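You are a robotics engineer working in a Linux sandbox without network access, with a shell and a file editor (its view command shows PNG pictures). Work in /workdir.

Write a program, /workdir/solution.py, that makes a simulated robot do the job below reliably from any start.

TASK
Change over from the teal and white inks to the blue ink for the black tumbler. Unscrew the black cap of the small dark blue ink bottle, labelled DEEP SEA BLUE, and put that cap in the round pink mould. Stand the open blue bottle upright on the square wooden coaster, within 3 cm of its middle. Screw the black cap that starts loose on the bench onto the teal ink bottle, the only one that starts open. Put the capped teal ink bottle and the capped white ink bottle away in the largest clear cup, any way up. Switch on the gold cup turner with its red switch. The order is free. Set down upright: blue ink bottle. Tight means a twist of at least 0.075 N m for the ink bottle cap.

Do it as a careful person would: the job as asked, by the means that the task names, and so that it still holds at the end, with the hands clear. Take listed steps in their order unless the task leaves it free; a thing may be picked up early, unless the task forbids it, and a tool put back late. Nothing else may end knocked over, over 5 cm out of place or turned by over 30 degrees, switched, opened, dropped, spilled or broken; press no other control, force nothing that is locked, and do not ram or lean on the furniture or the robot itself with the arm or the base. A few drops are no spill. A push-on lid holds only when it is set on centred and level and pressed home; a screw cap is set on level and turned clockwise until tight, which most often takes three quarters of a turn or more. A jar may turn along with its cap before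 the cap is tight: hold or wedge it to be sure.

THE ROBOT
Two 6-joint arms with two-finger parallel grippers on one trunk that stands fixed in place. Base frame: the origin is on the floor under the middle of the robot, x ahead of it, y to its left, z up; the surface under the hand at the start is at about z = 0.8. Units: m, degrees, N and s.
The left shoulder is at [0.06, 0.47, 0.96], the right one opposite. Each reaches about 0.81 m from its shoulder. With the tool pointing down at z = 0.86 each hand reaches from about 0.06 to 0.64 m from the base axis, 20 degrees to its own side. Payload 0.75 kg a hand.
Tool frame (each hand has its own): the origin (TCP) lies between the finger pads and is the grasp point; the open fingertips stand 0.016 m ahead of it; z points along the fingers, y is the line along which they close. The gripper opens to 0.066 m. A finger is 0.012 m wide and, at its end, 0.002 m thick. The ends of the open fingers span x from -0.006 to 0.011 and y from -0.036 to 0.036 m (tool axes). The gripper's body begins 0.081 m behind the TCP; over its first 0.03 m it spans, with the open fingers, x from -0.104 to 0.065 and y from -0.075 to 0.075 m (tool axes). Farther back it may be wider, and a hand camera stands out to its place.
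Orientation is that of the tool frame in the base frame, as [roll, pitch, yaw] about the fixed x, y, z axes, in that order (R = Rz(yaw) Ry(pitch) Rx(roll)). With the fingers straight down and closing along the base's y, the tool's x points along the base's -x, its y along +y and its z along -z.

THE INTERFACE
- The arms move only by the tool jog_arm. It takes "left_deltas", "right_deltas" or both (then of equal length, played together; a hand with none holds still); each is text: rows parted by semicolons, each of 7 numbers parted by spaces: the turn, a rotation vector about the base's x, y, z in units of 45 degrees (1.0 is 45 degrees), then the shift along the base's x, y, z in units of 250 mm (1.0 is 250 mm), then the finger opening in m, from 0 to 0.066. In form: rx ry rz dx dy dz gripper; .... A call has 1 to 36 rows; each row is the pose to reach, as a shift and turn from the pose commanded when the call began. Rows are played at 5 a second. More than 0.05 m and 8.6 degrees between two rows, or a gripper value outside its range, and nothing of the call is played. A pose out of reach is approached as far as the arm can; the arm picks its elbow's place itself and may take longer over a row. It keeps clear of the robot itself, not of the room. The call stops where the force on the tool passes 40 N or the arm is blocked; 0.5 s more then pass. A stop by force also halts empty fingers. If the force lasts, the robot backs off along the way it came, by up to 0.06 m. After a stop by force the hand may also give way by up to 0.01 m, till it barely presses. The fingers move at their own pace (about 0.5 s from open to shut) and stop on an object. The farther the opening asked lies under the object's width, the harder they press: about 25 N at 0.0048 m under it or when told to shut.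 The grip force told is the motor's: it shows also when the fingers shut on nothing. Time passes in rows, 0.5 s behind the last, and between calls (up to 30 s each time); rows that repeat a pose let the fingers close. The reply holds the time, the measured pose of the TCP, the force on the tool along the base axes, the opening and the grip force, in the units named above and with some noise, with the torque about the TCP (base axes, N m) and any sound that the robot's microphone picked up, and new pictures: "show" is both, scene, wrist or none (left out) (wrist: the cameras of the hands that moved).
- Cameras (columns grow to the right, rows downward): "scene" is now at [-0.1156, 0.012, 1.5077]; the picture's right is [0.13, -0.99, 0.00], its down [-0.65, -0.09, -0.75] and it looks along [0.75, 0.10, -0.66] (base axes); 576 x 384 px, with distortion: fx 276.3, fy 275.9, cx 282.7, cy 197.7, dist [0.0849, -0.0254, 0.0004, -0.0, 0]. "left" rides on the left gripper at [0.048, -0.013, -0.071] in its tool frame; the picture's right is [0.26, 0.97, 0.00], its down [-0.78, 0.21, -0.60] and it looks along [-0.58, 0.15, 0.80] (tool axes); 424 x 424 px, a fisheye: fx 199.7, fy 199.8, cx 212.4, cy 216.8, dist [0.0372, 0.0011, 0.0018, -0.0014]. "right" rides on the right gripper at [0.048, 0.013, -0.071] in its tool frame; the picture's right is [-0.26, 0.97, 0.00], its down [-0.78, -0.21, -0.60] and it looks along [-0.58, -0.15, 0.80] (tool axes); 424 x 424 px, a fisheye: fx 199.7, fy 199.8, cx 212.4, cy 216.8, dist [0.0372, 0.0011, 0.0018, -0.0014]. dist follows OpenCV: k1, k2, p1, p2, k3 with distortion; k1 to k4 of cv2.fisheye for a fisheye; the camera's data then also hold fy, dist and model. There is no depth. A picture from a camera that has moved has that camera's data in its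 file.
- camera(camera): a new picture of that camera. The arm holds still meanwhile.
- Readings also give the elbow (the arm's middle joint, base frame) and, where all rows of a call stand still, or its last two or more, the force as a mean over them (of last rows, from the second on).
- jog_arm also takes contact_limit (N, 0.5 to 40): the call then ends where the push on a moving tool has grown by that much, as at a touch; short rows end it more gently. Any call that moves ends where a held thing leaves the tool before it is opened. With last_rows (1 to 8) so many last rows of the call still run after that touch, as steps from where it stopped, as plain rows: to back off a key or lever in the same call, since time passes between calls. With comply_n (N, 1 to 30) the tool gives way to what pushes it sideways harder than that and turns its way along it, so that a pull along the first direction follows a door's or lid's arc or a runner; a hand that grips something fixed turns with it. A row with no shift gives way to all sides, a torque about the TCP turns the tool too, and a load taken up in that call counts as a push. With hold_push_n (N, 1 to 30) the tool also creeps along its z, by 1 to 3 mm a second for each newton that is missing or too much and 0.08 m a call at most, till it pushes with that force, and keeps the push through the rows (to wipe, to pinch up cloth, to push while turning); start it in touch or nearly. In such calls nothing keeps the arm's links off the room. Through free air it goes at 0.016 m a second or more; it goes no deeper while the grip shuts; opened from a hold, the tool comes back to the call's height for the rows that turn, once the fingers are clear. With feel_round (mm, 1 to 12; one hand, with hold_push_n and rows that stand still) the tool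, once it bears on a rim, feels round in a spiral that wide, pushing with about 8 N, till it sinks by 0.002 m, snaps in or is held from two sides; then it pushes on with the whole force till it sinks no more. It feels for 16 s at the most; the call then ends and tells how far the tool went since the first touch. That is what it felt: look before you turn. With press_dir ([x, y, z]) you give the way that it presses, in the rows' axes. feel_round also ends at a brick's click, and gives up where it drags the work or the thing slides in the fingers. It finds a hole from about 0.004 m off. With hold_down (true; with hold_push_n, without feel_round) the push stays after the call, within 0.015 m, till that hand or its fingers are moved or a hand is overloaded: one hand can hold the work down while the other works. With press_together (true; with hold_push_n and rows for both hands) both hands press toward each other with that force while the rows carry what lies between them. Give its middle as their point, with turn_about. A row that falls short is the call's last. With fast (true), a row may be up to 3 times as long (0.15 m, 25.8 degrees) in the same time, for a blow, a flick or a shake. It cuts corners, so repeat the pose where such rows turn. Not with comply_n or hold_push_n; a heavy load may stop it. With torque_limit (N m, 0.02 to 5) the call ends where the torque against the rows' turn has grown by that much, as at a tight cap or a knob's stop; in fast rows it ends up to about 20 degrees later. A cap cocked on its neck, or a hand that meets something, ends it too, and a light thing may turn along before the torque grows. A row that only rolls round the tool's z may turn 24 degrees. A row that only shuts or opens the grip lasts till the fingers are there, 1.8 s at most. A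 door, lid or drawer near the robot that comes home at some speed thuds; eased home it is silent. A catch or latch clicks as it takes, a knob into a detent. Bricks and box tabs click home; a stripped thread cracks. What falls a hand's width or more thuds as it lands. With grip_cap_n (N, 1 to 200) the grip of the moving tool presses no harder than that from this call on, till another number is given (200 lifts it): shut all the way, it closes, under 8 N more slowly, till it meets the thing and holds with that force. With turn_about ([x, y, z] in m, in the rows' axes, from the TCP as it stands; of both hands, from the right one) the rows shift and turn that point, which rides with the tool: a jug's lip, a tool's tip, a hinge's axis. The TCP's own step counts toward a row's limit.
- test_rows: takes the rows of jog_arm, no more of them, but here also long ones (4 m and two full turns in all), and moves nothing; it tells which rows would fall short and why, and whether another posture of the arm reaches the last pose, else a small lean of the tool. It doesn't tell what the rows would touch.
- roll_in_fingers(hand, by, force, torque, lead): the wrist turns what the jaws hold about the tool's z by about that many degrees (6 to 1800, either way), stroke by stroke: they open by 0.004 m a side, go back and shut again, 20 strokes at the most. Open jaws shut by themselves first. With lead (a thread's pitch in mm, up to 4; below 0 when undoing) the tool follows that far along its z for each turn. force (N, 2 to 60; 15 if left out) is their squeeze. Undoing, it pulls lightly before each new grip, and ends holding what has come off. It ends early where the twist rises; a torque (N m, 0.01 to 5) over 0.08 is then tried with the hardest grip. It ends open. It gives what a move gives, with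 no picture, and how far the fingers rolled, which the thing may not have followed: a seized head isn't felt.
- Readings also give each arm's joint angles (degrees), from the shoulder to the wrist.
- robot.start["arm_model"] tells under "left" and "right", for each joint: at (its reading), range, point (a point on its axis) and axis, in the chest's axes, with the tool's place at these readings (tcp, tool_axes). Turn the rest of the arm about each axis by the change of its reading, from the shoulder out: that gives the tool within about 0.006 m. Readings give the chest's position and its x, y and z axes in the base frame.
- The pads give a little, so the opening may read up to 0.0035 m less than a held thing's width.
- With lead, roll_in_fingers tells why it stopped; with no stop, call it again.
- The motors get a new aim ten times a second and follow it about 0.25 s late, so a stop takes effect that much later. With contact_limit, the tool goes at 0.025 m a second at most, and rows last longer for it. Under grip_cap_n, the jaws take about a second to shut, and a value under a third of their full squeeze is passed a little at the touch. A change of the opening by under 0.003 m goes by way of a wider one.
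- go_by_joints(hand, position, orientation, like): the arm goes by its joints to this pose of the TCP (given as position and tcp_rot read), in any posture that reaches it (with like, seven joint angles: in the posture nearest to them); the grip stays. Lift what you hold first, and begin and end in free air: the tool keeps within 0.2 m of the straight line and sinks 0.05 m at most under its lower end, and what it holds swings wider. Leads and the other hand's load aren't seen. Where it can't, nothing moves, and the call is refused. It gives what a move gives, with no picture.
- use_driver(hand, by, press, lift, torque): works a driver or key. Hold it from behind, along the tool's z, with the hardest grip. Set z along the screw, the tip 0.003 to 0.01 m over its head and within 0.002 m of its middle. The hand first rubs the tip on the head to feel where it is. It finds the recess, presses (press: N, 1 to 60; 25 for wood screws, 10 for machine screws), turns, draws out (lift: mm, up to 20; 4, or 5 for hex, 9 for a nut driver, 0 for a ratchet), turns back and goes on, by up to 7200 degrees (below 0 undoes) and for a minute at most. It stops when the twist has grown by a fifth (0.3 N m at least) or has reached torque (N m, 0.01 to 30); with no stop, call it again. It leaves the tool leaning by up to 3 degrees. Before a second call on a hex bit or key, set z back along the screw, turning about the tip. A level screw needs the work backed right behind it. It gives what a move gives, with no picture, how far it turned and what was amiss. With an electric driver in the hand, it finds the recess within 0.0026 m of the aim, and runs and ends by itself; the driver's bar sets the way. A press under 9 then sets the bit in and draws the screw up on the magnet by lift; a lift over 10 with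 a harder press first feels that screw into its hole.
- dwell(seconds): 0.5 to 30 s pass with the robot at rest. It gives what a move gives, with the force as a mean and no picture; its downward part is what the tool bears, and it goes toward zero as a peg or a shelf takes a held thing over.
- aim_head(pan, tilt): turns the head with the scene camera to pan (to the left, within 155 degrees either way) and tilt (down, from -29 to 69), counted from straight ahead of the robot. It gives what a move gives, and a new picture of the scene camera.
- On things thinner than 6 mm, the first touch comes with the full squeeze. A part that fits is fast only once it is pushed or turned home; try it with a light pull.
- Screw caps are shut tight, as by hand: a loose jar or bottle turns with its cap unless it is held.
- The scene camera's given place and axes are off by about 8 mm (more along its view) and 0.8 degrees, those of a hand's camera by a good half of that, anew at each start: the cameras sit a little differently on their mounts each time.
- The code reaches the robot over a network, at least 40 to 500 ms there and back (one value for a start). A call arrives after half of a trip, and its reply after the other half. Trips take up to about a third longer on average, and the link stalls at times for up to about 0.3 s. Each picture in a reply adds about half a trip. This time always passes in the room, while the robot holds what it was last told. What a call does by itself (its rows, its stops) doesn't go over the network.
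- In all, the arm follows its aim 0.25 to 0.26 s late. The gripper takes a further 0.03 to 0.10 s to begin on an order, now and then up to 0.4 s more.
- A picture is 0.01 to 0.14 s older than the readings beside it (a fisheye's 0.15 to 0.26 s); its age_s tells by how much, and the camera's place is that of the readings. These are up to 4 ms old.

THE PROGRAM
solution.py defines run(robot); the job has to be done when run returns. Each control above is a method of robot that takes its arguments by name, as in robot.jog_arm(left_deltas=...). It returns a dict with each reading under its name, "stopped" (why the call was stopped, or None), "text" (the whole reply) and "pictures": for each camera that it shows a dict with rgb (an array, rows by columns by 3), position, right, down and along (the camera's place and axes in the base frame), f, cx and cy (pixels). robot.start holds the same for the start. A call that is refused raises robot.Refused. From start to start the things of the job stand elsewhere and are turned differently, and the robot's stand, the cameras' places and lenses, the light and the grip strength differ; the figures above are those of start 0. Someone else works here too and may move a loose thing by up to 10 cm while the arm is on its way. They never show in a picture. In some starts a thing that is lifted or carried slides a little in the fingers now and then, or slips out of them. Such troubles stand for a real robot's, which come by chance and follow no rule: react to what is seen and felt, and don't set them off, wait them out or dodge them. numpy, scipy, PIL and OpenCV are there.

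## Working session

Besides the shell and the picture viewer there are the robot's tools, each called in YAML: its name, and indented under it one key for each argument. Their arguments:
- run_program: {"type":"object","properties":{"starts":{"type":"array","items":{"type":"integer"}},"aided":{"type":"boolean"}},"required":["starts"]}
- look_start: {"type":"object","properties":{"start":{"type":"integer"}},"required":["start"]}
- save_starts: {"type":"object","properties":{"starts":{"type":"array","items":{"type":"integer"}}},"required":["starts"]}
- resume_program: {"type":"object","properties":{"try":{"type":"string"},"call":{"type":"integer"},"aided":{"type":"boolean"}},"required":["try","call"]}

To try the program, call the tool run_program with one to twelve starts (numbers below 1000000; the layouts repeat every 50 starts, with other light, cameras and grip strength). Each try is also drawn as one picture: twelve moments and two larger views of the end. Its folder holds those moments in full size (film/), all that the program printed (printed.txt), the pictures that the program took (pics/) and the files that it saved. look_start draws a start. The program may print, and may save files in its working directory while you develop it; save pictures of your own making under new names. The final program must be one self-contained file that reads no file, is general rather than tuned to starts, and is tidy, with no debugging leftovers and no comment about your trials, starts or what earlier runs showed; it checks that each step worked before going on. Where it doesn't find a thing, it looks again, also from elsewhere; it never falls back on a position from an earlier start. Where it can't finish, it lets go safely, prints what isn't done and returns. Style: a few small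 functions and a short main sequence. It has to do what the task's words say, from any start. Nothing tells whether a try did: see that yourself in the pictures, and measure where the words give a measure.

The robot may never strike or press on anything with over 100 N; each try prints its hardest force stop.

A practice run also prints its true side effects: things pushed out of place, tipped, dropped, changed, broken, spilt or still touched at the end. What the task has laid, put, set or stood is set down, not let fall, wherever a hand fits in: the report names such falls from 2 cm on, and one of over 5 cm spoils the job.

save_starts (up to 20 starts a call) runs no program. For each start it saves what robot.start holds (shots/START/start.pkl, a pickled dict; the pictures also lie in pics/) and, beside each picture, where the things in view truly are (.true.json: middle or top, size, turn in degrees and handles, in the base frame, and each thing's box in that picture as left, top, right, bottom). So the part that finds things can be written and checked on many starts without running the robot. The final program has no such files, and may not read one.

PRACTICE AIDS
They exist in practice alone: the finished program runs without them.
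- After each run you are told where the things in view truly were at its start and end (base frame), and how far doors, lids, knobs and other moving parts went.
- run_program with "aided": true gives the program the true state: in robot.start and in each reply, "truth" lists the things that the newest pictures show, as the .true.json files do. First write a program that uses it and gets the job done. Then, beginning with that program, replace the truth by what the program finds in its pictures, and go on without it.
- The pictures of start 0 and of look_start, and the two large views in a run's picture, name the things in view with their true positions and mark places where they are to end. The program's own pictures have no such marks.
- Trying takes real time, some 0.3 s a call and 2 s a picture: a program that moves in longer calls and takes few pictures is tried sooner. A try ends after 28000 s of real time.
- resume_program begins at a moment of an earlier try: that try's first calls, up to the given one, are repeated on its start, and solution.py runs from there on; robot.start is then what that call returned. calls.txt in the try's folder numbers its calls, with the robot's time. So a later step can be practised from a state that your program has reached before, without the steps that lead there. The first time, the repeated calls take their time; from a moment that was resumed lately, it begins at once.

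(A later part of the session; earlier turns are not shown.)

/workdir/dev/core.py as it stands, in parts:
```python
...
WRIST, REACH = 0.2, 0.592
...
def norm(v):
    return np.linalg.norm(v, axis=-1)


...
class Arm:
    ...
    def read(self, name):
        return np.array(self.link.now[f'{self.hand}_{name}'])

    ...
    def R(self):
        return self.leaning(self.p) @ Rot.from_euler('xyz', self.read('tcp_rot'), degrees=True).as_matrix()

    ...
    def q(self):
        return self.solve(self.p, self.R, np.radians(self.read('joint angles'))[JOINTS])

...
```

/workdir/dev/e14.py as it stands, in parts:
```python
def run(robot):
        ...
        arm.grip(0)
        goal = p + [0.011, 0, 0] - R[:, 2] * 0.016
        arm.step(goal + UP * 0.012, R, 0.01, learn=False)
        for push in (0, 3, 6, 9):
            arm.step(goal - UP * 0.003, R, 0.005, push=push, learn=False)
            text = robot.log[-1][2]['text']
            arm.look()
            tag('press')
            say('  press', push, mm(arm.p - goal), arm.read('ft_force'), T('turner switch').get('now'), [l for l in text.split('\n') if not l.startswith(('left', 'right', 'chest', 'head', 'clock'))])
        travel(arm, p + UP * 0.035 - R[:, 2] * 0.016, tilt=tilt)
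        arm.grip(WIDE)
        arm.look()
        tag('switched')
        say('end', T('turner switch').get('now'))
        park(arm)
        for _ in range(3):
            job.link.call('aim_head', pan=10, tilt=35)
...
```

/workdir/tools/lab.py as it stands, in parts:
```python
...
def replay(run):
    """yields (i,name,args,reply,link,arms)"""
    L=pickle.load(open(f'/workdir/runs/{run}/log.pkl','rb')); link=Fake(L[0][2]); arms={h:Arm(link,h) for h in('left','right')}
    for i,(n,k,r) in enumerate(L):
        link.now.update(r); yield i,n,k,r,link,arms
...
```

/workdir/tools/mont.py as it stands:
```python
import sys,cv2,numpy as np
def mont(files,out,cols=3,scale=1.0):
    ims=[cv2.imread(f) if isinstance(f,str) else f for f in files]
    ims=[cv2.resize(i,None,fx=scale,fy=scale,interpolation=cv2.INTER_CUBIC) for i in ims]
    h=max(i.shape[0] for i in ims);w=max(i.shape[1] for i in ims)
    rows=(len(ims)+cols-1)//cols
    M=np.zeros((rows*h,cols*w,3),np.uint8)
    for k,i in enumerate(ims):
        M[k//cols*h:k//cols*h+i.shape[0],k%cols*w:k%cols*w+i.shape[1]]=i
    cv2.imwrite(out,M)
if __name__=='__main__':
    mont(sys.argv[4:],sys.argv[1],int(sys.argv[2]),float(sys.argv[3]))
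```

```bash
cd /workdir; cat dev/main.py; cat tools/sum.sh
```

```text
FLAT = {'mould': (pink, 0.1, 0.81), 'coaster': (wood, 0.11, 0.812)}


class Job:
    """The job's steps, and what is known of the bench."""

    def __init__(self, robot):
        self.link = Link(robot)
        self.left, self.right = self.arms = Arm(self.link, 'left'), Arm(self.link, 'right')

    def survey(self, pan=0):
        for arm in self.arms:
            park(arm)
        view = self.view = View(self.link.call('aim_head', pan=pan, tilt=52)['pictures']['scene'])
        tag('survey')
        self.place = {name: find_colour(view, tint, size, level_grid(0.004, (0.39, 0, z)))[0] for name, (tint, size, z) in FLAT.items()}
        cells = level_grid(0.04)
        self.place['cup'] = find_cup(view, cells[self.left.span(cells) < 0.61])[0]
        self.things = small_things(view)

    def likely(self, name):
        """The places where this thing may stand, the likeliest first."""
        look, dark = {'cap': (0, 0), 'white': (1, -1), 'blue': (1, 1), 'teal': (2, 0)}[name]
        ranked = sorted(self.things, key=lambda thing: -thing[0][look] / max(*thing[0], 15) - dark * np.clip(thing[2], 0.15, 0.45) / 2)
        feet = [feet[look] for _, feet, _ in ranked]
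        return [p for p in feet if min(norm((p - q)[:2]) - r for q, r in zip(self.place.values(), (0.05, 0.05, 0.035))) > 0]

    def seek(self, arm, name, height, liked, others=()):
        """Finds a thing with the hand's camera. Gives its foot and a roll that is free for gripping it at this height."""
        for p in [p for p in self.likely(name) if arm.span(p) < 0.6][:3]:
            roll = free_roll(arm, p + UP * height, 0.037, [(self.place['cup'], 0.042), *others], liked)
            try:
                return locate(arm, name, p, roll), roll
            except Trouble as trouble:
                say('seek', trouble)
                continue
        raise Trouble(f'the {name} was not found')

    def flat(self, arm, name, roll):
        tint, size, z = FLAT[name]
        return above(arm, at(self.place[name], z), BENCH + 0.17, roll, lambda view, p: find_colour(view, tint, size, level_grid(0.003, p, 0.2)))

    def white_away(self):
        arm = self.left
        p, roll = self.seek(arm, 'white', CAP_FOOT + CAP_GRIP, 90)
        take(arm, 'white', p, CAP_FOOT + CAP_GRIP, CAP_WIDTH, roll)
        into_cup(arm, self.place['cup'], 90)

    def open_blue(self):
        arm, holder = self.right, self.left
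        p, roll = self.seek(arm, 'blue', CAP_FOOT + CAP_GRIP, 130)
        take(arm, 'blue', p, CAP_FOOT + CAP_GRIP, CAP_WIDTH, roll)
        hand_over(arm, holder)
        arm.spin(-50, rate=10)
        arm.spin(-170, 0.0015)
        show(arm, 'loosened')
        hand_back(holder)
        p = self.flat(arm, 'coaster', 165)
        touch_down(arm, p, arm.axes(p, 165))
        show(arm, 'on coaster')
        arm.step(arm.p, arm.R, push=6, learn=False)
        arm.spin(-330)
        show(arm, 'unscrewed')
        arm.step(arm.p, arm.R, learn=False)
        need(not hangs(arm), 'the cap did not come off')
        arm.move(arm.p + UP * 0.02, tries=1, pace=0.01)
        arm.foot = UP * CAP_GRIP
        p = at(self.flat(arm, 'mould', arm.roll), BENCH + 0.003)
        touch_down(arm, p, arm.axes(p, arm.roll))
        let_go(arm)
        show(arm, 'cap in mould')

    def fetch_teal(self):
        """Gives the open bottle's place, after bringing it to where the left hand can stand upright over it."""
        p = self.likely('teal')[0]
        arm = self.left if self.left.span(p) < max(0.59, self.right.span(p)) else self.right
        if arm is self.left and arm.span(p) < 0.562:
            return p
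        tilt = arm.tilt_for(p + UP * 0.06)
        others = [(q, 0.06) for q in self.place.values()] + [(self.likely('cap')[0], 0.02)]
        seed, p = p, locate(arm, 'teal', p, 0, tilt)
        others = [(q + p - seed, radius) for q, radius in others]
        take(arm, 'teal', p, BODY_GRIP, BODY_WIDTH, 0, tilt)
        spots = [q for q in level_grid(0.01, (0.37, 0, p[2]), (0.13, 0.3)).reshape(-1, 3) if self.left.span(q) < 0.54 and arm.span(q) < 0.57]
        spot = min(spots, key=lambda q: norm(q - p) + 10 * sum(max(0, r + 0.05 - norm((q - o)[:2])) for o, r in others))
        clear = all(norm((np.linspace(p, spot, 30) - o)[:, :2]).min() > r + 0.025 for o, r in others)
        say('relay', arm.hand, tilt, p, spot, clear)
        travel(arm, at(spot, arm.p[2] + (0.015 if clear else 0.05)), tilt=tilt)
        touch_down(arm, spot, arm.axes(spot, 0, tilt))
        let_go(arm)
        show(arm, 'relayed')
        if arm is self.right:
            park(arm)
        return spot

    def cap_teal(self):
        arm, holder = self.left, self.right
        p = locate(arm, 'teal', self.fetch_teal(), -160)
        p = descend(arm, 'teal', p, [0.135], -160)
        arm.grip(0.04)
        lean, drift = arm.lean, descend(arm, 'teal', p, (0.11, 0.092), -160) - p
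        cap, roll = self.seek(arm, 'cap', CAP_GRIP, -160, [(p, 0.014)])
        take(arm, 'cap', cap, CAP_GRIP, CAP_WIDTH, roll)
        travel(arm, at(arm.p, HOVER))
        arm.lean = lean
        travel(arm, p + UP * 0.145, -160)
        p = descend(arm, 'teal', p, [0.135], -160) + drift
        R = arm.axes(p, -160)
        for height in (0.092, 0.076):
            arm.step(p + UP * height - R @ arm.foot, R, 0.005)
        arm.step(p + UP * (CAP_FOOT + 0.003) - R @ arm.foot, R, 0.004, push=7, learn=False)
        show(arm, f'pushed {mm(arm.p + arm.R @ arm.foot - p)}')
        arm.spin(320, -0.003)
        show(arm, f'spun {mm(arm.p + arm.R @ arm.foot - p)}')
        need((arm.p + arm.R @ arm.foot - p)[2] < CAP_FOOT + 0.006, 'the cap did not go on')
        arm.foot = (p - arm.p) @ arm.R * UP
        arm.step(arm.p, arm.R, learn=False)
        need(hangs(arm), 'the cap did not take')
        hand_over(arm, holder)
        reply = arm.spin(250, rate=8, torque_limit=0.13)
        show(arm, 'tight')
        need(reply['stopped'] and arm.width > 0.018, 'the cap did not get tight')
        hand_back(holder)
        into_cup(arm, self.place['cup'], -90)

    def switch_on(self):
        arm = self.left
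        p, score = find_colour(self.view, red, 0.02, level_grid(0.002, (0.67, 0.2, 0.945), (0.1, 0.25)))
        say('switch', p, round(score, 2))
        arm.grip(WIDE)
        for height in (0.07, 0.03, 0.015):
            need(score > 0.4, 'the switch was not seen')
            tilt = max(25, arm.tilt_for(p + UP * height))
            R = arm.axes(p, 170, tilt)
            travel(arm, p + UP * height - R[:, 2] * 0.016, 170, tilt)
            p, score = find_colour(arm.look(), red, 0.02, level_grid(0.0005, p, 0.06))
            tag('switch', p=p)
            say('switch', p, round(score, 2), tilt)
        arm.grip(0)
        for out in (0.011, 0.014, 0.008):
            tip = p + [out, 0, 0] - R[:, 2] * 0.016
            arm.move(tip + UP * 0.012, R, tries=2, pace=0.01)
            self.link.now['heard'] = ''
            arm.step(tip - UP * 0.003, R, 0.005, push=5, learn=False)
            say('  press', mm(arm.p - tip))
            arm.step(tip + UP * 0.015, R, 0.01, learn=False)
            if 'click' in self.link.now['heard']:
                return
        raise Trouble('the switch did not click')

    def clear_hands(self):
        for arm in self.arms:
            if arm.holds:
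                show(arm, 'holds still')
                raise RuntimeError
            travel(arm, at(arm.p, max(arm.p[2], CARRY)), within=0.03)

    def attempt(self, step):
        for pan in (0, 15, -15):
            try:
                say('=====', step.__name__)
                self.survey(pan)
                step()
                return True
            except Trouble as trouble:
                print(step.__name__, trouble)
                say('TROUBLE', trouble)
                for arm in self.arms:
                    arm.look()
                    tag('trouble')
                self.link.call('camera', camera='scene')
                tag('trouble')
                self.clear_hands()


def run(robot):
    robot = Log(robot)
    job = Job(robot)
    try:
        for arm in job.arms:
            park(arm)
            calibrate(arm)
        for step in (job.white_away, job.open_blue, job.cap_teal, job.switch_on):
            if not job.attempt(step):
                break
        job.clear_hands()
        job.survey()
    except RuntimeError:
        pass
    finally:
        robot.dump()
for d in /workdir/runs/$1_*; do echo "## $(basename $d) $(tail -1 $d/debug.txt | cut -d']' -f1)]"; grep -E "TROUBLE|seek|holds still|SOUND [a-z]* [^c]|STOP [a-z_]* stopped.*(force|block)|!" $d/debug.txt | cut -c1-${2:-130}; grep -E "hangs|STOP.*torque" $d/debug.txt | sed -E 's/.*hangs/h/; s/.*in row ([0-9]+).*/row \1/' | tr '\n' ' '; echo; done
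```

```bash
cd /workdir; cat tools/lab.py tools/t_inhand.py tools/pics.py; ls runs | tail -25; ls tools
```

```text
import sys,pickle,glob
sys.path.insert(0,'/workdir/tools')
from mont import mont
import os
exec(''.join(open('/workdir/dev/'+f).read() for f in ('core.py','see.py','find.py')))
np.set_printoptions(precision=4,suppress=True,linewidth=200)
def mm(v): return np.round(np.asarray(v)*1000,1)
class Fake:
    def __init__(s,start): s.now=dict(start)
def replay(run):
    """yields (i,name,args,reply,link,arms)"""
    L=pickle.load(open(f'/workdir/runs/{run}/log.pkl','rb')); link=Fake(L[0][2]); arms={h:Arm(link,h) for h in('left','right')}
    for i,(n,k,r) in enumerate(L):
        link.now.update(r); yield i,n,k,r,link,arms
def bgr(v,gamma=0.8): return (255*(np.clip(v.rgb[:,:,::-1],0,255)/255.)**gamma).astype(np.uint8)
def draw(v,shape,p,R,half=45,k=4,centre=None,gamma=0.7):
    P,n=outline(v,shape,p,R); uv=v.project(p+P@R.T); d,w=edges(v,uv,n,2)
    c=np.clip(np.round((uv.min(0)+uv.max(0))/2 if centre is None else centre),0,600).astype(int)
    hx,hy=np.broadcast_to(half,2)
    im=cv2.copyMakeBorder(bgr(v,gamma),400,800,400,800,0)[c[1]+400-hy:c[1]+400+hy,c[0]+400-hx:c[0]+400+hx]
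    im=cv2.resize(im,None,fx=k,fy=k,interpolation=cv2.INTER_CUBIC)
    for u,a,b in zip(uv,d,w):
        q=((u-c+[hx,hy]+.5)*k-.5); cv2.circle(im,tuple(int(round(x)) for x in q),1,(0,255,0) if abs(a)<1 and b>.4 else (0,0,255),-1)
    return im
def label(im,t): cv2.putText(im,str(t),(4,14),0,.5,(0,255,255)); return im
def handview(arm,r):
    v=View(r['pictures'][arm.hand]); v.position,v.axes=arm.p+arm.R@arm.mount,arm.leaning(arm.p)@v.axes; return v
def calib(arm,view):
    shape=finger_shape(WIDE); px,sc=match(view,shape,arm.p,arm.R,20)
    p,_,score=fit([view],shape,slide([view],arm.p,px,arm.R.T[:2]),arm.R,0.01,0.01,(10,8,6,4,3,2,2))
    arm.mount=arm.mount+(arm.p-p)@arm.R
from lab import *
exec(open('/workdir/dev/skills.py').read())
FLIP=np.diag([1.,-1,-1])
for run in sys.argv[1].split(','):
  cal=set(); print('##',run); last={}
  for i,n,k,r,link,arms in replay(run):
    if n=='jog_arm':
        for h in arms:
            if h+'_deltas' in k:
                arms[h].opening=float(k[h+'_deltas'].split()[-1])
                if arms[h].opening>0: last.pop(h,None)
    if n!='camera' or k['camera']=='scene': continue
    h=k['camera']; a=arms[h]
    if h not in cal:
        cal.add(h); p,_,sc=see_fingers([handview(a,r)],a.p,a.R,WIDE,26,.01); a.mount=a.mount+(a.p-p)@a.R
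    if a.opening==0 and .008<a.width<.022:
        v=handview(a,r); shape=[cap_shape(0)[1]]; shape=[(shape[0][0],(.019,1))]
        R=a.R@FLIP; p=a.p+a.R[:,2]*.0185
        px,s0=match(v,shape,p,R,14)
        p=slide([v],p+R[:,2]*.03,px,a.R.T[:2])-R[:,2]*.03
        top=[(c-[0,0,.03],(lo-.03,hi)) for c,(lo,hi) in shape]
        q,Q,s=fit([v],top,p+R[:,2]*.03,R,.005,(3,3,.01),(4,3,2,2))
        f=(q-a.p)@a.R+[0,0,.03]
        print(i,h,k.get('tag',''),'w',a.width,'match %.2f'%s0,'top',mm(f),'tilt',(np.degrees(angle(Q,R))@a.R).round(1),'%.2f'%s)
# usage: pics.py run tag[,tag] [cols] [scale] -> view/a.png
from lab import *
ims=[]
for run in sys.argv[1].split(','):
  for i,n,k,r,link,arms in replay(run):
    if r.get('pictures') and (k.get('tag') in sys.argv[2].split(',') or str(i) in sys.argv[2].split(',')):
        for c,p in r['pictures'].items(): ims.append(label(bgr(View(p)),f"{run[9:]} {i} {k.get('tag','')}"))
mont(ims,'/workdir/view/a.png',int(sys.argv[3]) if len(sys.argv)>3 else 4,float(sys.argv[4]) if len(sys.argv)>4 else .8)
019_start5
020_start12
020_start3
020_start5
021_start12
021_start3
021_start5
022_start0
022_start1
022_start2
022_start3
022_start4
022_start6
022_start7
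022_start8
023_start10
023_start11
023_start12
023_start13
023_start2
023_start3
023_start6
023_start7
023_start8
023_start9
b_fing.py
bundle.py
crop.py
data.py
events.py
fric.py
fric2.py
fric3.py
fric4.py
fric5.py
joints.py
lab.py
lay.py
mont.py
pics.py
starts.py
sum.sh
surv.py
t_body.py
t_cup.py
t_cup2.py
t_cup3.py
t_f2.py
t_find.py
t_fing.py
t_h2.py
t_hang.py
t_hold.py
t_inhand.py
t_rank.py
t_shade.py
t_sw.py
vis.py
```

```bash
cd /workdir; cut -c1-230 runs/023_start8/debug.txt; sh tools/sum.sh 023
```

```text
[2 2s] calib left [-6.9  2.1  4.6] 0.88
[3 2s] calib right [-4.8 -0.   3.7] 0.87
[3 2s] ===== white_away
[8 12s] search white [0.349  0.2439 0.8   ] 0.93
[11 15s] search white [0.3494 0.243  0.8   ] 0.98
[13 18s] locate [0.3481 0.2453 0.8005] seen lean [-1.7 -1.1  0. ] score 0.9 dark False ('true', [1.9, 4.7])
[16 22s]   track drift [ 0.3 -0.1  0.3] off [ -1.4   0.4 108.6] 0.94
[18 24s]   track drift [0.1 0.1 0.4] off [ 0.8 -0.  85.5] 0.93
[20 26s]   track drift [-0.1  0.4  0.3] off [ 0.3 -0.6 79.2] 0.93
[22 28s]   track drift [ 0.3 -0.3  0.1] off [ 0.4  0.7 74.3] 0.96
[23 30s] take white roll 90 width 0.0202 foot [-0.8  0.  74.3] force 27.8
[24 30s] taken | tcp [0.35  0.246 0.876] roll 91 w 0.0202 Fz 2.8 Mz -0.05 | white [0.351, 0.25, 0.843] tilt 1 yaw -90 cap [0, -1, 30] tilt 1 rel 0
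[28 37s] above [0.4397 0.1283 0.8   ] 0.93
[30 40s]   cup [ 3.4 -3.9  0. ] 1.0
[32 42s]   cup [-0.3  1.1  0. ] 1.0
[34 45s]   cup [-0.3 -0.6  0. ] 0.91
[36 50s]   touch -6.0 [ 1.2 -1.6  3.1]
[37 50s] in cup | tcp [0.433 0.111 0.879] roll 89 w 0.0202 Fz 8.5 Mz 0.02 | white [0.434, 0.115, 0.846] tilt 0 yaw -94 cap [0, 0, 30] tilt 0 rel 359 in cup [0.444, 0.128, 0.845]
[43 59s] let go | tcp [0.433 0.112 0.93 ] roll 90 w 0.0338 Fz -2.4 Mz 0.07 | white [0.438, 0.113, 0.847] tilt 0 yaw -103 cap [0, 0, 30] tilt 0 rel 0 in cup [0.446, 0.126, 0.845]
[43 59s] ===== open_blue
[50 74s] search blue [ 0.3547 -0.0977  0.8   ] 0.82
[54 80s] search blue [ 0.3547 -0.0984  0.8   ] 0.69
[56 82s] locate [ 0.352  -0.0952  0.799 ] seen lean [-3.3 -2.7 -0.1] score 0.83 dark True ('true', [-2.0, -4.8])
[59 86s]   track drift [-0.1  0.1 -0.1] off [ -0.5   2.  109.5] 0.93
[61 88s]   track drift [-0.2 -0.1 -0.1] off [-0.1  1.  88.2] 0.76
[63 90s]   track drift [-0.3 -0.3  0.2] off [-0.2  0.4 78.6] 0.78
[65 92s]   track drift [-0.1  0.5  0.2] off [-1.7 -1.  75. ] 0.77
[67 94s]   track drift [0.1 0.2 0.1] off [ 1.   2.3 78.4] 0.79
[69 96s]   track drift [ 0.2 -0.1 -0. ] off [-0.3 -0.8 75.4] 0.78
[70 98s] take blue roll 130 width 0.021 foot [ 1.6  0.  75.4] force 28.6
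[71 98s] taken | tcp [ 0.351 -0.096  0.875] roll 133 w 0.021 Fz 0.7 Mz 0.06 | blue  [0.349, -0.1, 0.843] tilt 1 yaw -90 cap [0, 0, 30] tilt 1 rel 0
[82 117s] holder seen [7.7 5.6 1.5] [ 6.1  0.4 -0. ] 0.59
[86 121s] holder seen [7.5 3.8 2.9] [2.7 1.2 3.6] 0.48
[91 129s] held 0.0237 | tcp [ 0.419 -0.122  1.048] roll 120 w 0.021 Fz 1.8 Mz -0.02 | blue  [0.417, -0.126, 1.016] tilt 0 yaw -85 cap [0, 0, 30] tilt 0 rel 0
[94 134s] loosened | tcp [ 0.418 -0.121  1.052] roll -100 w 0.0203 Fz -18.4 Mz -0.02 | blue  [0.416, -0.126, 1.019] tilt 0 yaw -84 cap [0, 0, 32] tilt 1 rel 222
[103 153s] above [ 0.4368 -0.168   0.812 ] 0.95
[105 160s]   touch -6.0 [-1.1  1.   0.6]
[106 160s] on coaster | tcp [ 0.435 -0.168  0.888] roll 168 w 0.0202 Fz 9.9 Mz -0.02 | blue  [0.432, -0.173, 0.855] tilt 4 yaw 3 cap [1, 2, 32] tilt 4 rel 224 in coaster [0.434, -0.177, 0.806]
[109 166s] unscrewed | tcp [ 0.43 -0.17  0.89] roll -161 w 0.0204 Fz -2.3 Mz -0.07 | blue  [0.428, -0.174, 0.855] tilt 2 yaw 47 cap [1, 1, 33] tilt 4 rel 150 in coaster [0.434, -0.177, 0.806]
[113 171s] hangs 0.59
[114 171s] lifted | tcp [ 0.428 -0.171  0.93 ] roll -162 w 0.0204 Fz 2.3 Mz 0.01 | blue  [0.424, -0.177, 0.855] tilt 0 yaw 45 cap [2, 4, 74] tilt 5 rel 152 in coaster [0.434, -0.177, 0.806]
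[123 186s] above [ 0.387 -0.302  0.81 ] 0.99
[125 194s]   touch -6.0 [-2.3 -1.8  1.2]
[132 205s] cap in mould | tcp [ 0.377 -0.306  0.931] roll -150 w 0.0327 Fz -2.7 Mz 0.02 | cap [0.38, -0.308, 0.821] tilt 0 in mould [0.381, -0.31, 0.807]
[132 205s] ===== cap_teal
[139 220s] search teal [0.384  0.0093 0.8   ] 0.89
[142 224s] search teal [0.3882 0.0088 0.8   ] 0.95
[144 226s] locate [0.3871 0.0109 0.7998] seen lean [-1.6 -1.3 -0. ] score 0.76 dark True ('true', [3.9, 6.1])
[146 228s]   track drift [-0.4 -0.2 -0. ] off [ -0.8   1.2 132.4] 0.59
[149 232s]   track drift [ 0.5  0.1 -0. ] off [  0.1  -0.7 111.3] 0.66
[151 235s]   track drift [0.1 0.2 0. ] off [ 1.1 -0.7 90.3] 0.58
[157 245s] search cap [0.3658 0.1251 0.8   ] 0.98
[160 249s] search cap [0.3661 0.1242 0.8   ] 0.96
[162 251s] locate [0.3687 0.1241 0.7992] seen lean [-0.4  1.3 -0. ] score 0.98 dark True ('true', [1.3, 5.9])
[165 256s]   track drift [-0.5  1.1  0.4] off [-1.1 -1.5 52.3] 0.9
[167 259s]   track drift [-0.2  0.4  0.8] off [-0.1 -0.2 29.5] 0.84
[169 261s]   track drift [-0.2 -0.1  0.6] off [ 0.2  0.8 21.4] 0.78
[171 263s]   track drift [-0.2  0.   0.2] off [-0.3 -0.1 18.5] 0.84
[172 265s] take cap roll -50 width 0.0207 foot [-0.3  0.  18.5] force 28.0
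[173 265s] taken | tcp [0.368 0.125 0.82 ] roll -49 w 0.0207 Fz -0.5 Mz 0.02 | cap [0.37, 0.13, 0.817] tilt 0
[181 278s]   track drift [ 0.1 -0.4 -0. ] off [ -0.7   0.2 135.3] 0.64
[185 286s] pushed [-0.6  1.1 58.7] | tcp [0.387 0.011 0.877] roll -160 w 0.0207 Fz 14.3 Mz 0.02 | teal  [0.39, 0.017, 0.843] tilt 1 yaw -102 cap [0, 0, 32] tilt 1 rel 117
[187 290s] spun [-0.2  0.1 56.4] | tcp [0.387 0.01  0.875] roll 160 w 0.0207 Fz 9.3 Mz 0.06 | teal  [0.391, 0.017, 0.843] tilt 1 yaw -105 cap [-1, -1, 30] tilt 1 rel 161
[191 295s] hangs 0.99
[192 295s] lifted | tcp [0.387 0.011 0.912] roll 160 w 0.0207 Fz -4.0 Mz 0.04 | teal  [0.391, 0.017, 0.879] tilt 1 yaw -105 cap [0, 0, 31] tilt 1 rel 161
[202 315s] holder seen [ -4.5 -29.4  -6.8] [-5.1  0.1  9.9] 0.54
[206 319s] holder seen [ -0.7 -27.8  -7.8] [-2.6  0.6  5.5] 0.51
[211 328s] held 0.0241 | tcp [0.42  0.12  1.047] roll -120 w 0.0207 Fz 0.0 Mz -0.05 | teal  [0.422, 0.126, 1.016] tilt 2 yaw -174 cap [0, -1, 30] tilt 2 rel 160 in cup [0.446, 0.126, 0.845]
[212 332s] STOP jog_arm stopped in row 7 (left hand): the torque grew by the amount asked; the commanded pose is now the measured one
[213 332s] tight | tcp [0.42  0.12  1.047] roll -74 w 0.0206 Fz 3.7 Mz -0.22 | teal  [0.422, 0.126, 1.015] tilt 2 yaw -174 cap [0, -1, 30] tilt 2 rel 117 in cup [0.446, 0.126, 0.845]
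[224 351s] above [0.4433 0.1207 0.8   ] 0.98
[226 354s]   cup [ 1.7 -0.9  0. ] 0.96
[228 357s]   cup [-0.7  0.3  0. ] 0.91
[230 359s]   cup [0.9 0.3 0. ] 0.82
[232 364s]   touch -6.0 [ 0.7 -1.2  1. ]
[233 364s] in cup | tcp [0.457 0.132 0.878] roll -89 w 0.0205 Fz 8.8 Mz -0.03 | teal  [0.459, 0.137, 0.847] tilt 1 yaw -156 cap [0, -1, 29] tilt 1 rel 118 in cup [0.447, 0.126, 0.845]
[240 375s] let go | tcp [0.455 0.131 0.928] roll -91 w 0.0336 Fz -0.7 Mz 0.01 | teal  [0.46, 0.138, 0.847] tilt 0 yaw -155 cap [0, 0, 30] tilt 0 rel 117 in cup [0.449, 0.127, 0.845]
[240 375s] ===== switch_on
[242 379s] switch [0.662 0.24  0.945] 0.9
[248 392s] switch [0.701  0.2498 0.945 ] 0.92 30.0
[252 398s] switch [0.6995 0.2505 0.945 ] 0.93 35.0
[254 400s] switch [0.6993 0.2513 0.945 ] 0.94 33.0
[257 406s] SOUND heard click
[257 406s]   press [-2.6  0.   4. ]
## 023_start10 [87 107s]
[81 104s] TROUBLE the other hand was not seen
[87 107s] holds still | tcp [ 0.419 -0.121  1.046] roll 119 w 0.0209 Fz -6.5 Mz 0.03 | blue  [0.421, -0.119, 1.015] tilt 2 yaw -91

## 023_start11 [251 385s]
h 0.64 h 0.97 row 9 
## 023_start12 [110 160s]
[105 157s] TROUBLE the cap did not come off
[110 160s] holds still | tcp [ 0.477 -0.193  0.919] roll -164 w 0.0202 Fz -1.4 Mz -0.02 | blue  [0.477, -0.198, 0.855] tilt 0 yaw 
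h 0.76 
## 023_start13 [228 426s]
[224 426s] TROUBLE the other hand was not seen
[228 426s] holds still | tcp [0.42  0.12  1.045] roll -120 w 0.0209 Fz 7.3 Mz -0.08 | teal  [0.42, 0.122, 1.013] tilt 1 yaw 38 cap
h 0.65 h 0.99 
## 023_start2 [114 176s]
[109 173s] TROUBLE the cap did not come off
[114 176s] holds still | tcp [ 0.41  -0.271  0.926] roll -161 w 0.0208 Fz -4.9 Mz 0.01 | blue  [0.408, -0.274, 0.892] tilt 3 yaw -
h 0.97 
## 023_start3 [274 401s]
h 0.67 h 0.98 row 11 
## 023_start6 [248 380s]
[244 378s] STOP jog_arm stopped in row 4 (left hand): the force on the tool passed its limit at 40 N (the readings are from after 
[244 378s] TROUBLE the left arm was stopped on its way
[248 380s] STOP jog_arm stopped in row 4 (left hand): the force on the tool passed its limit at 40 N (the readings are from after 
h 0.7 h 0.98 row 7 
## 023_start7 [119 161s]
[114 159s] TROUBLE the cap did not come off
[119 161s] holds still | tcp [ 0.476 -0.142  0.929] roll -165 w 0.0203 Fz 2.4 Mz 0.06 | blue  [0.474, -0.142, 0.855] tilt 0 yaw 86
h 0.77 
## 023_start8 [257 406s]
h 0.59 h 0.99 row 7 
## 023_start9 [37 51s]
[33 51s] TROUBLE a place to set something down was not seen
[37 51s] holds still | tcp [0.302 0.138 0.99 ] roll 86 w 0.0204 Fz -7.2 Mz 0.05 | white [0.299, 0.138, 0.96] tilt 1 yaw -96 cap [0
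```

```bash
cd /workdir/tools; python3 pics.py 023_start6,023_start8 switch,survey 5 0.7; grep -A30 "switch_on" ../runs/023_start6/debug.txt | cut -c1-200; grep -hA12 "= switch_on" ../runs/02[23]_start{1,3,4,11}/debug.txt 2>/dev/null| grep -E "switch \[|press" | cut -c1-100
```

```text
[223 340s] ===== switch_on
[225 343s] switch [0.708 0.213 0.945] 0.88
[231 358s] switch [0.6988 0.2062 0.945 ] 0.94 45.0
[235 363s] switch [0.6985 0.2065 0.945 ] 0.93 39.0
[237 365s] switch [0.6987 0.2064 0.945 ] 0.92 38.0
[241 373s]   press [-2.8  0.2  2.1]
[244 378s] STOP jog_arm stopped in row 4 (left hand): the force on the tool passed its limit at 40 N (the readings are from after the stop); the commanded pose is now the measured one
[244 378s] TROUBLE the left arm was stopped on its way
[248 380s] STOP jog_arm stopped in row 4 (left hand): the force on the tool passed its limit at 40 N (the readings are from after the stop); the commanded pose is now the measured one
[236 357s] switch [0.635 0.26  0.945] 0.88
[242 370s] switch [0.6497 0.2488 0.945 ] 0.93 25
[246 376s] switch [0.6487 0.2508 0.945 ] 0.85 25
[248 377s] switch [0.648 0.252 0.945] 0.82 25
[251 383s]   press [-1.   1.   3.5]
[258 372s] switch [0.694 0.21  0.945] 0.86
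[264 386s] switch [0.7001 0.2041 0.945 ] 0.94 41.0
[268 391s] switch [0.7001 0.2041 0.945 ] 0.92 40.0
[270 393s] switch [0.7001 0.2049 0.945 ] 0.91 38.0
[274 401s]   press [-2.4  1.8 -2.1]
[241 359s] switch [0.636 0.259 0.945] 0.9
[247 372s] switch [0.648  0.2525 0.945 ] 0.94 25
[251 377s] switch [0.648  0.2542 0.945 ] 0.84 25
[253 379s] switch [0.6477 0.2547 0.945 ] 0.82 25
[256 385s]   press [-2.6  1.1 -0.6]
[235 356s] switch [0.612 0.25  0.945] 0.9
[241 369s] switch [0.6447 0.2573 0.945 ] 0.94 25
[245 375s] switch [0.6481 0.2581 0.945 ] 0.86 25
[247 377s] switch [0.6483 0.2591 0.945 ] 0.83 25
[250 383s]   press [-2.3  1.  -3.2]
```

View /workdir/view/a.png

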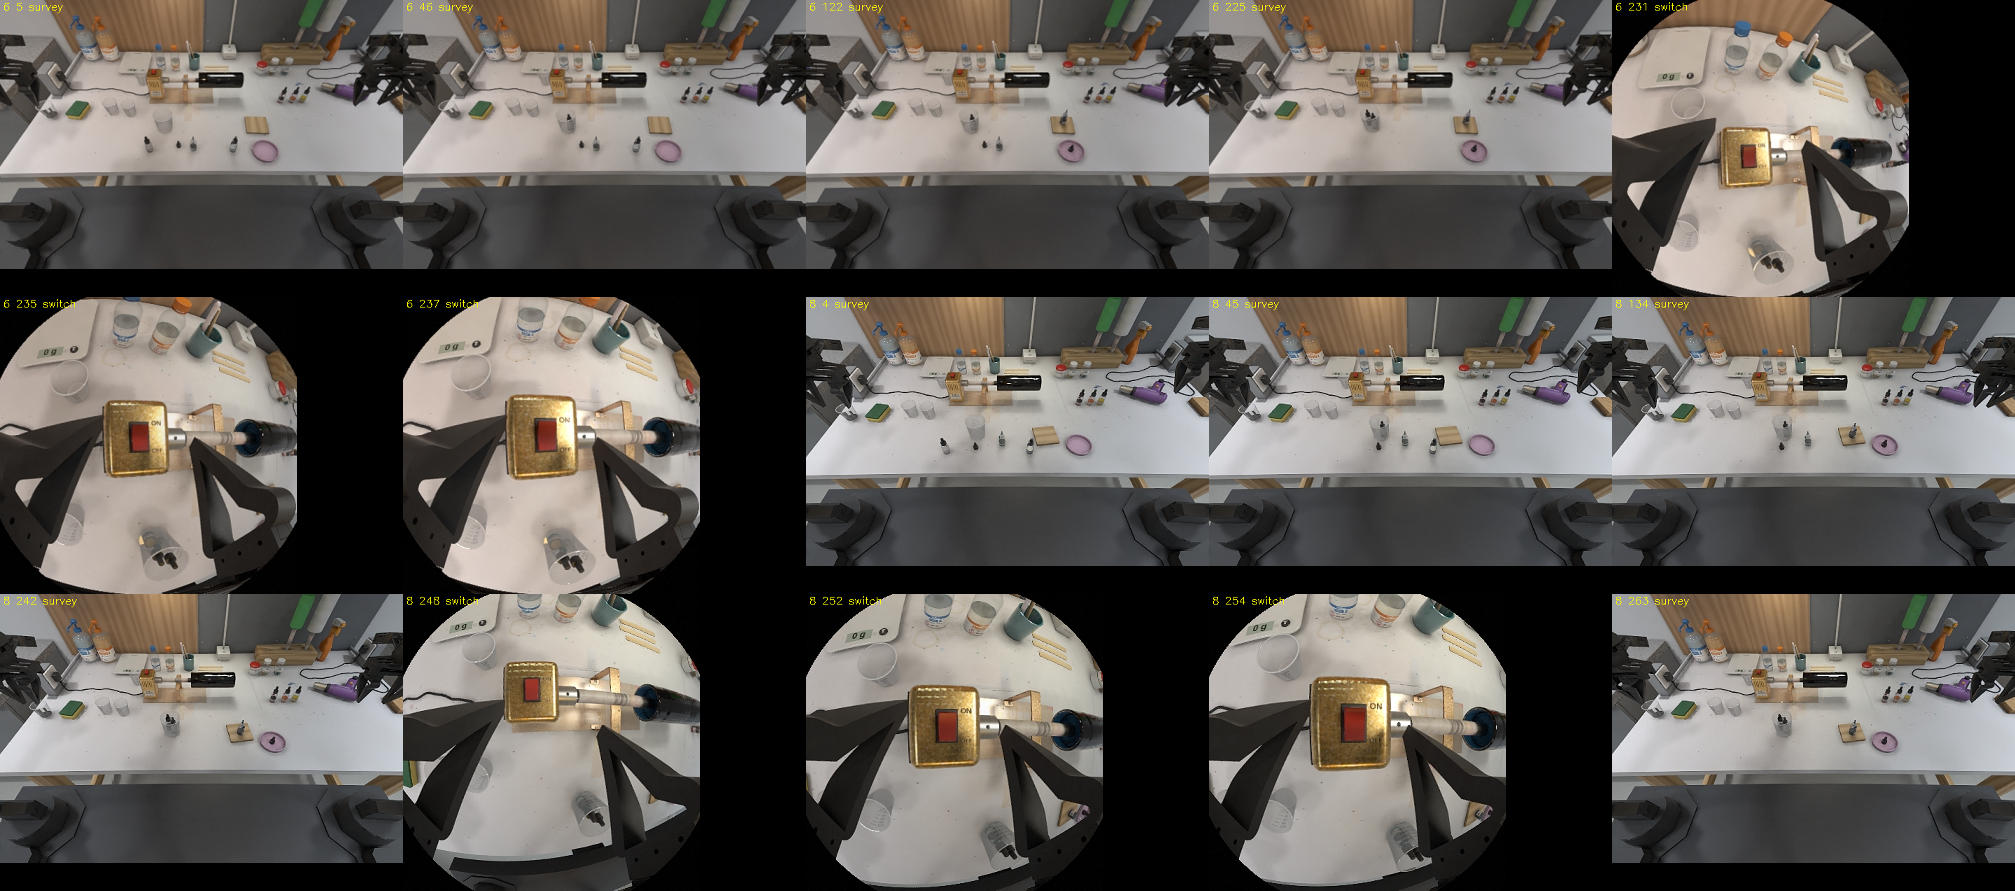

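```bash
cd /workdir/tools; cat > t_force.py <<'E'
from lab import *
rows=[]
for run in sorted(os.listdir('/workdir/runs')):
  if run[:3] not in sys.argv[1].split(','): continue
  for i,n,k,r,link,arms in replay(run):
    if n=='jog_arm':
        for h,a in arms.items():
            if h+'_deltas' in k:
                w=norm(a.p-WRIST*a.R[:,2]-a.shoulder); rows.append((w,norm(a.read('ft_force')),a.read('joint angles')[3],bool(r['stopped'] and 'force' in r['stopped'])))
rows=np.array(rows)
for lo,hi in zip([0,.4,.5,.54,.56,.57,.575,.58,.585,.59,.595],[.4,.5,.54,.56,.57,.575,.58,.585,.59,.595,.7]):
    m=rows[(rows[:,0]>=lo)&(rows[:,0]<hi)]
    if len(m): print(lo,hi,len(m),np.percentile(m[:,1],[50,90,100]).round(1),'elbow',m[:,2].min(),m[:,2].max(),'stops',m[:,3].sum())
E
python3 t_force.py 022,023
```

```text
0 0.4 268 [ 4.6  9.1 22.8] elbow 108.7 146.1 stops 0.0
0.4 0.5 774 [ 5.9 12.2 20.2] elbow 80.0 108.5 stops 0.0
0.5 0.54 184 [ 7.8 15.5 24.3] elbow 65.2 80.1 stops 0.0
0.54 0.56 133 [10.  21.2 27.3] elbow 56.5 65.1 stops 0.0
0.56 0.57 68 [ 9.4 23.6 27.7] elbow 51.1 55.9 stops 0.0
0.57 0.575 52 [14.5 27.4 30.7] elbow 48.0 50.9 stops 0.0
0.575 0.58 73 [14.1 25.1 34.3] elbow 44.9 48.2 stops 0.0
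0.58 0.585 101 [14.2 28.  37.5] elbow 41.2 44.9 stops 0.0
0.585 0.59 68 [16.9 27.7 35.1] elbow 37.4 41.4 stops 0.0
0.59 0.595 52 [21.2 30.  34.9] elbow 33.2 37.5 stops 2.0
0.595 0.7 11 [28.1 30.2 31. ] elbow 25.2 32.9 stops 0.0
```

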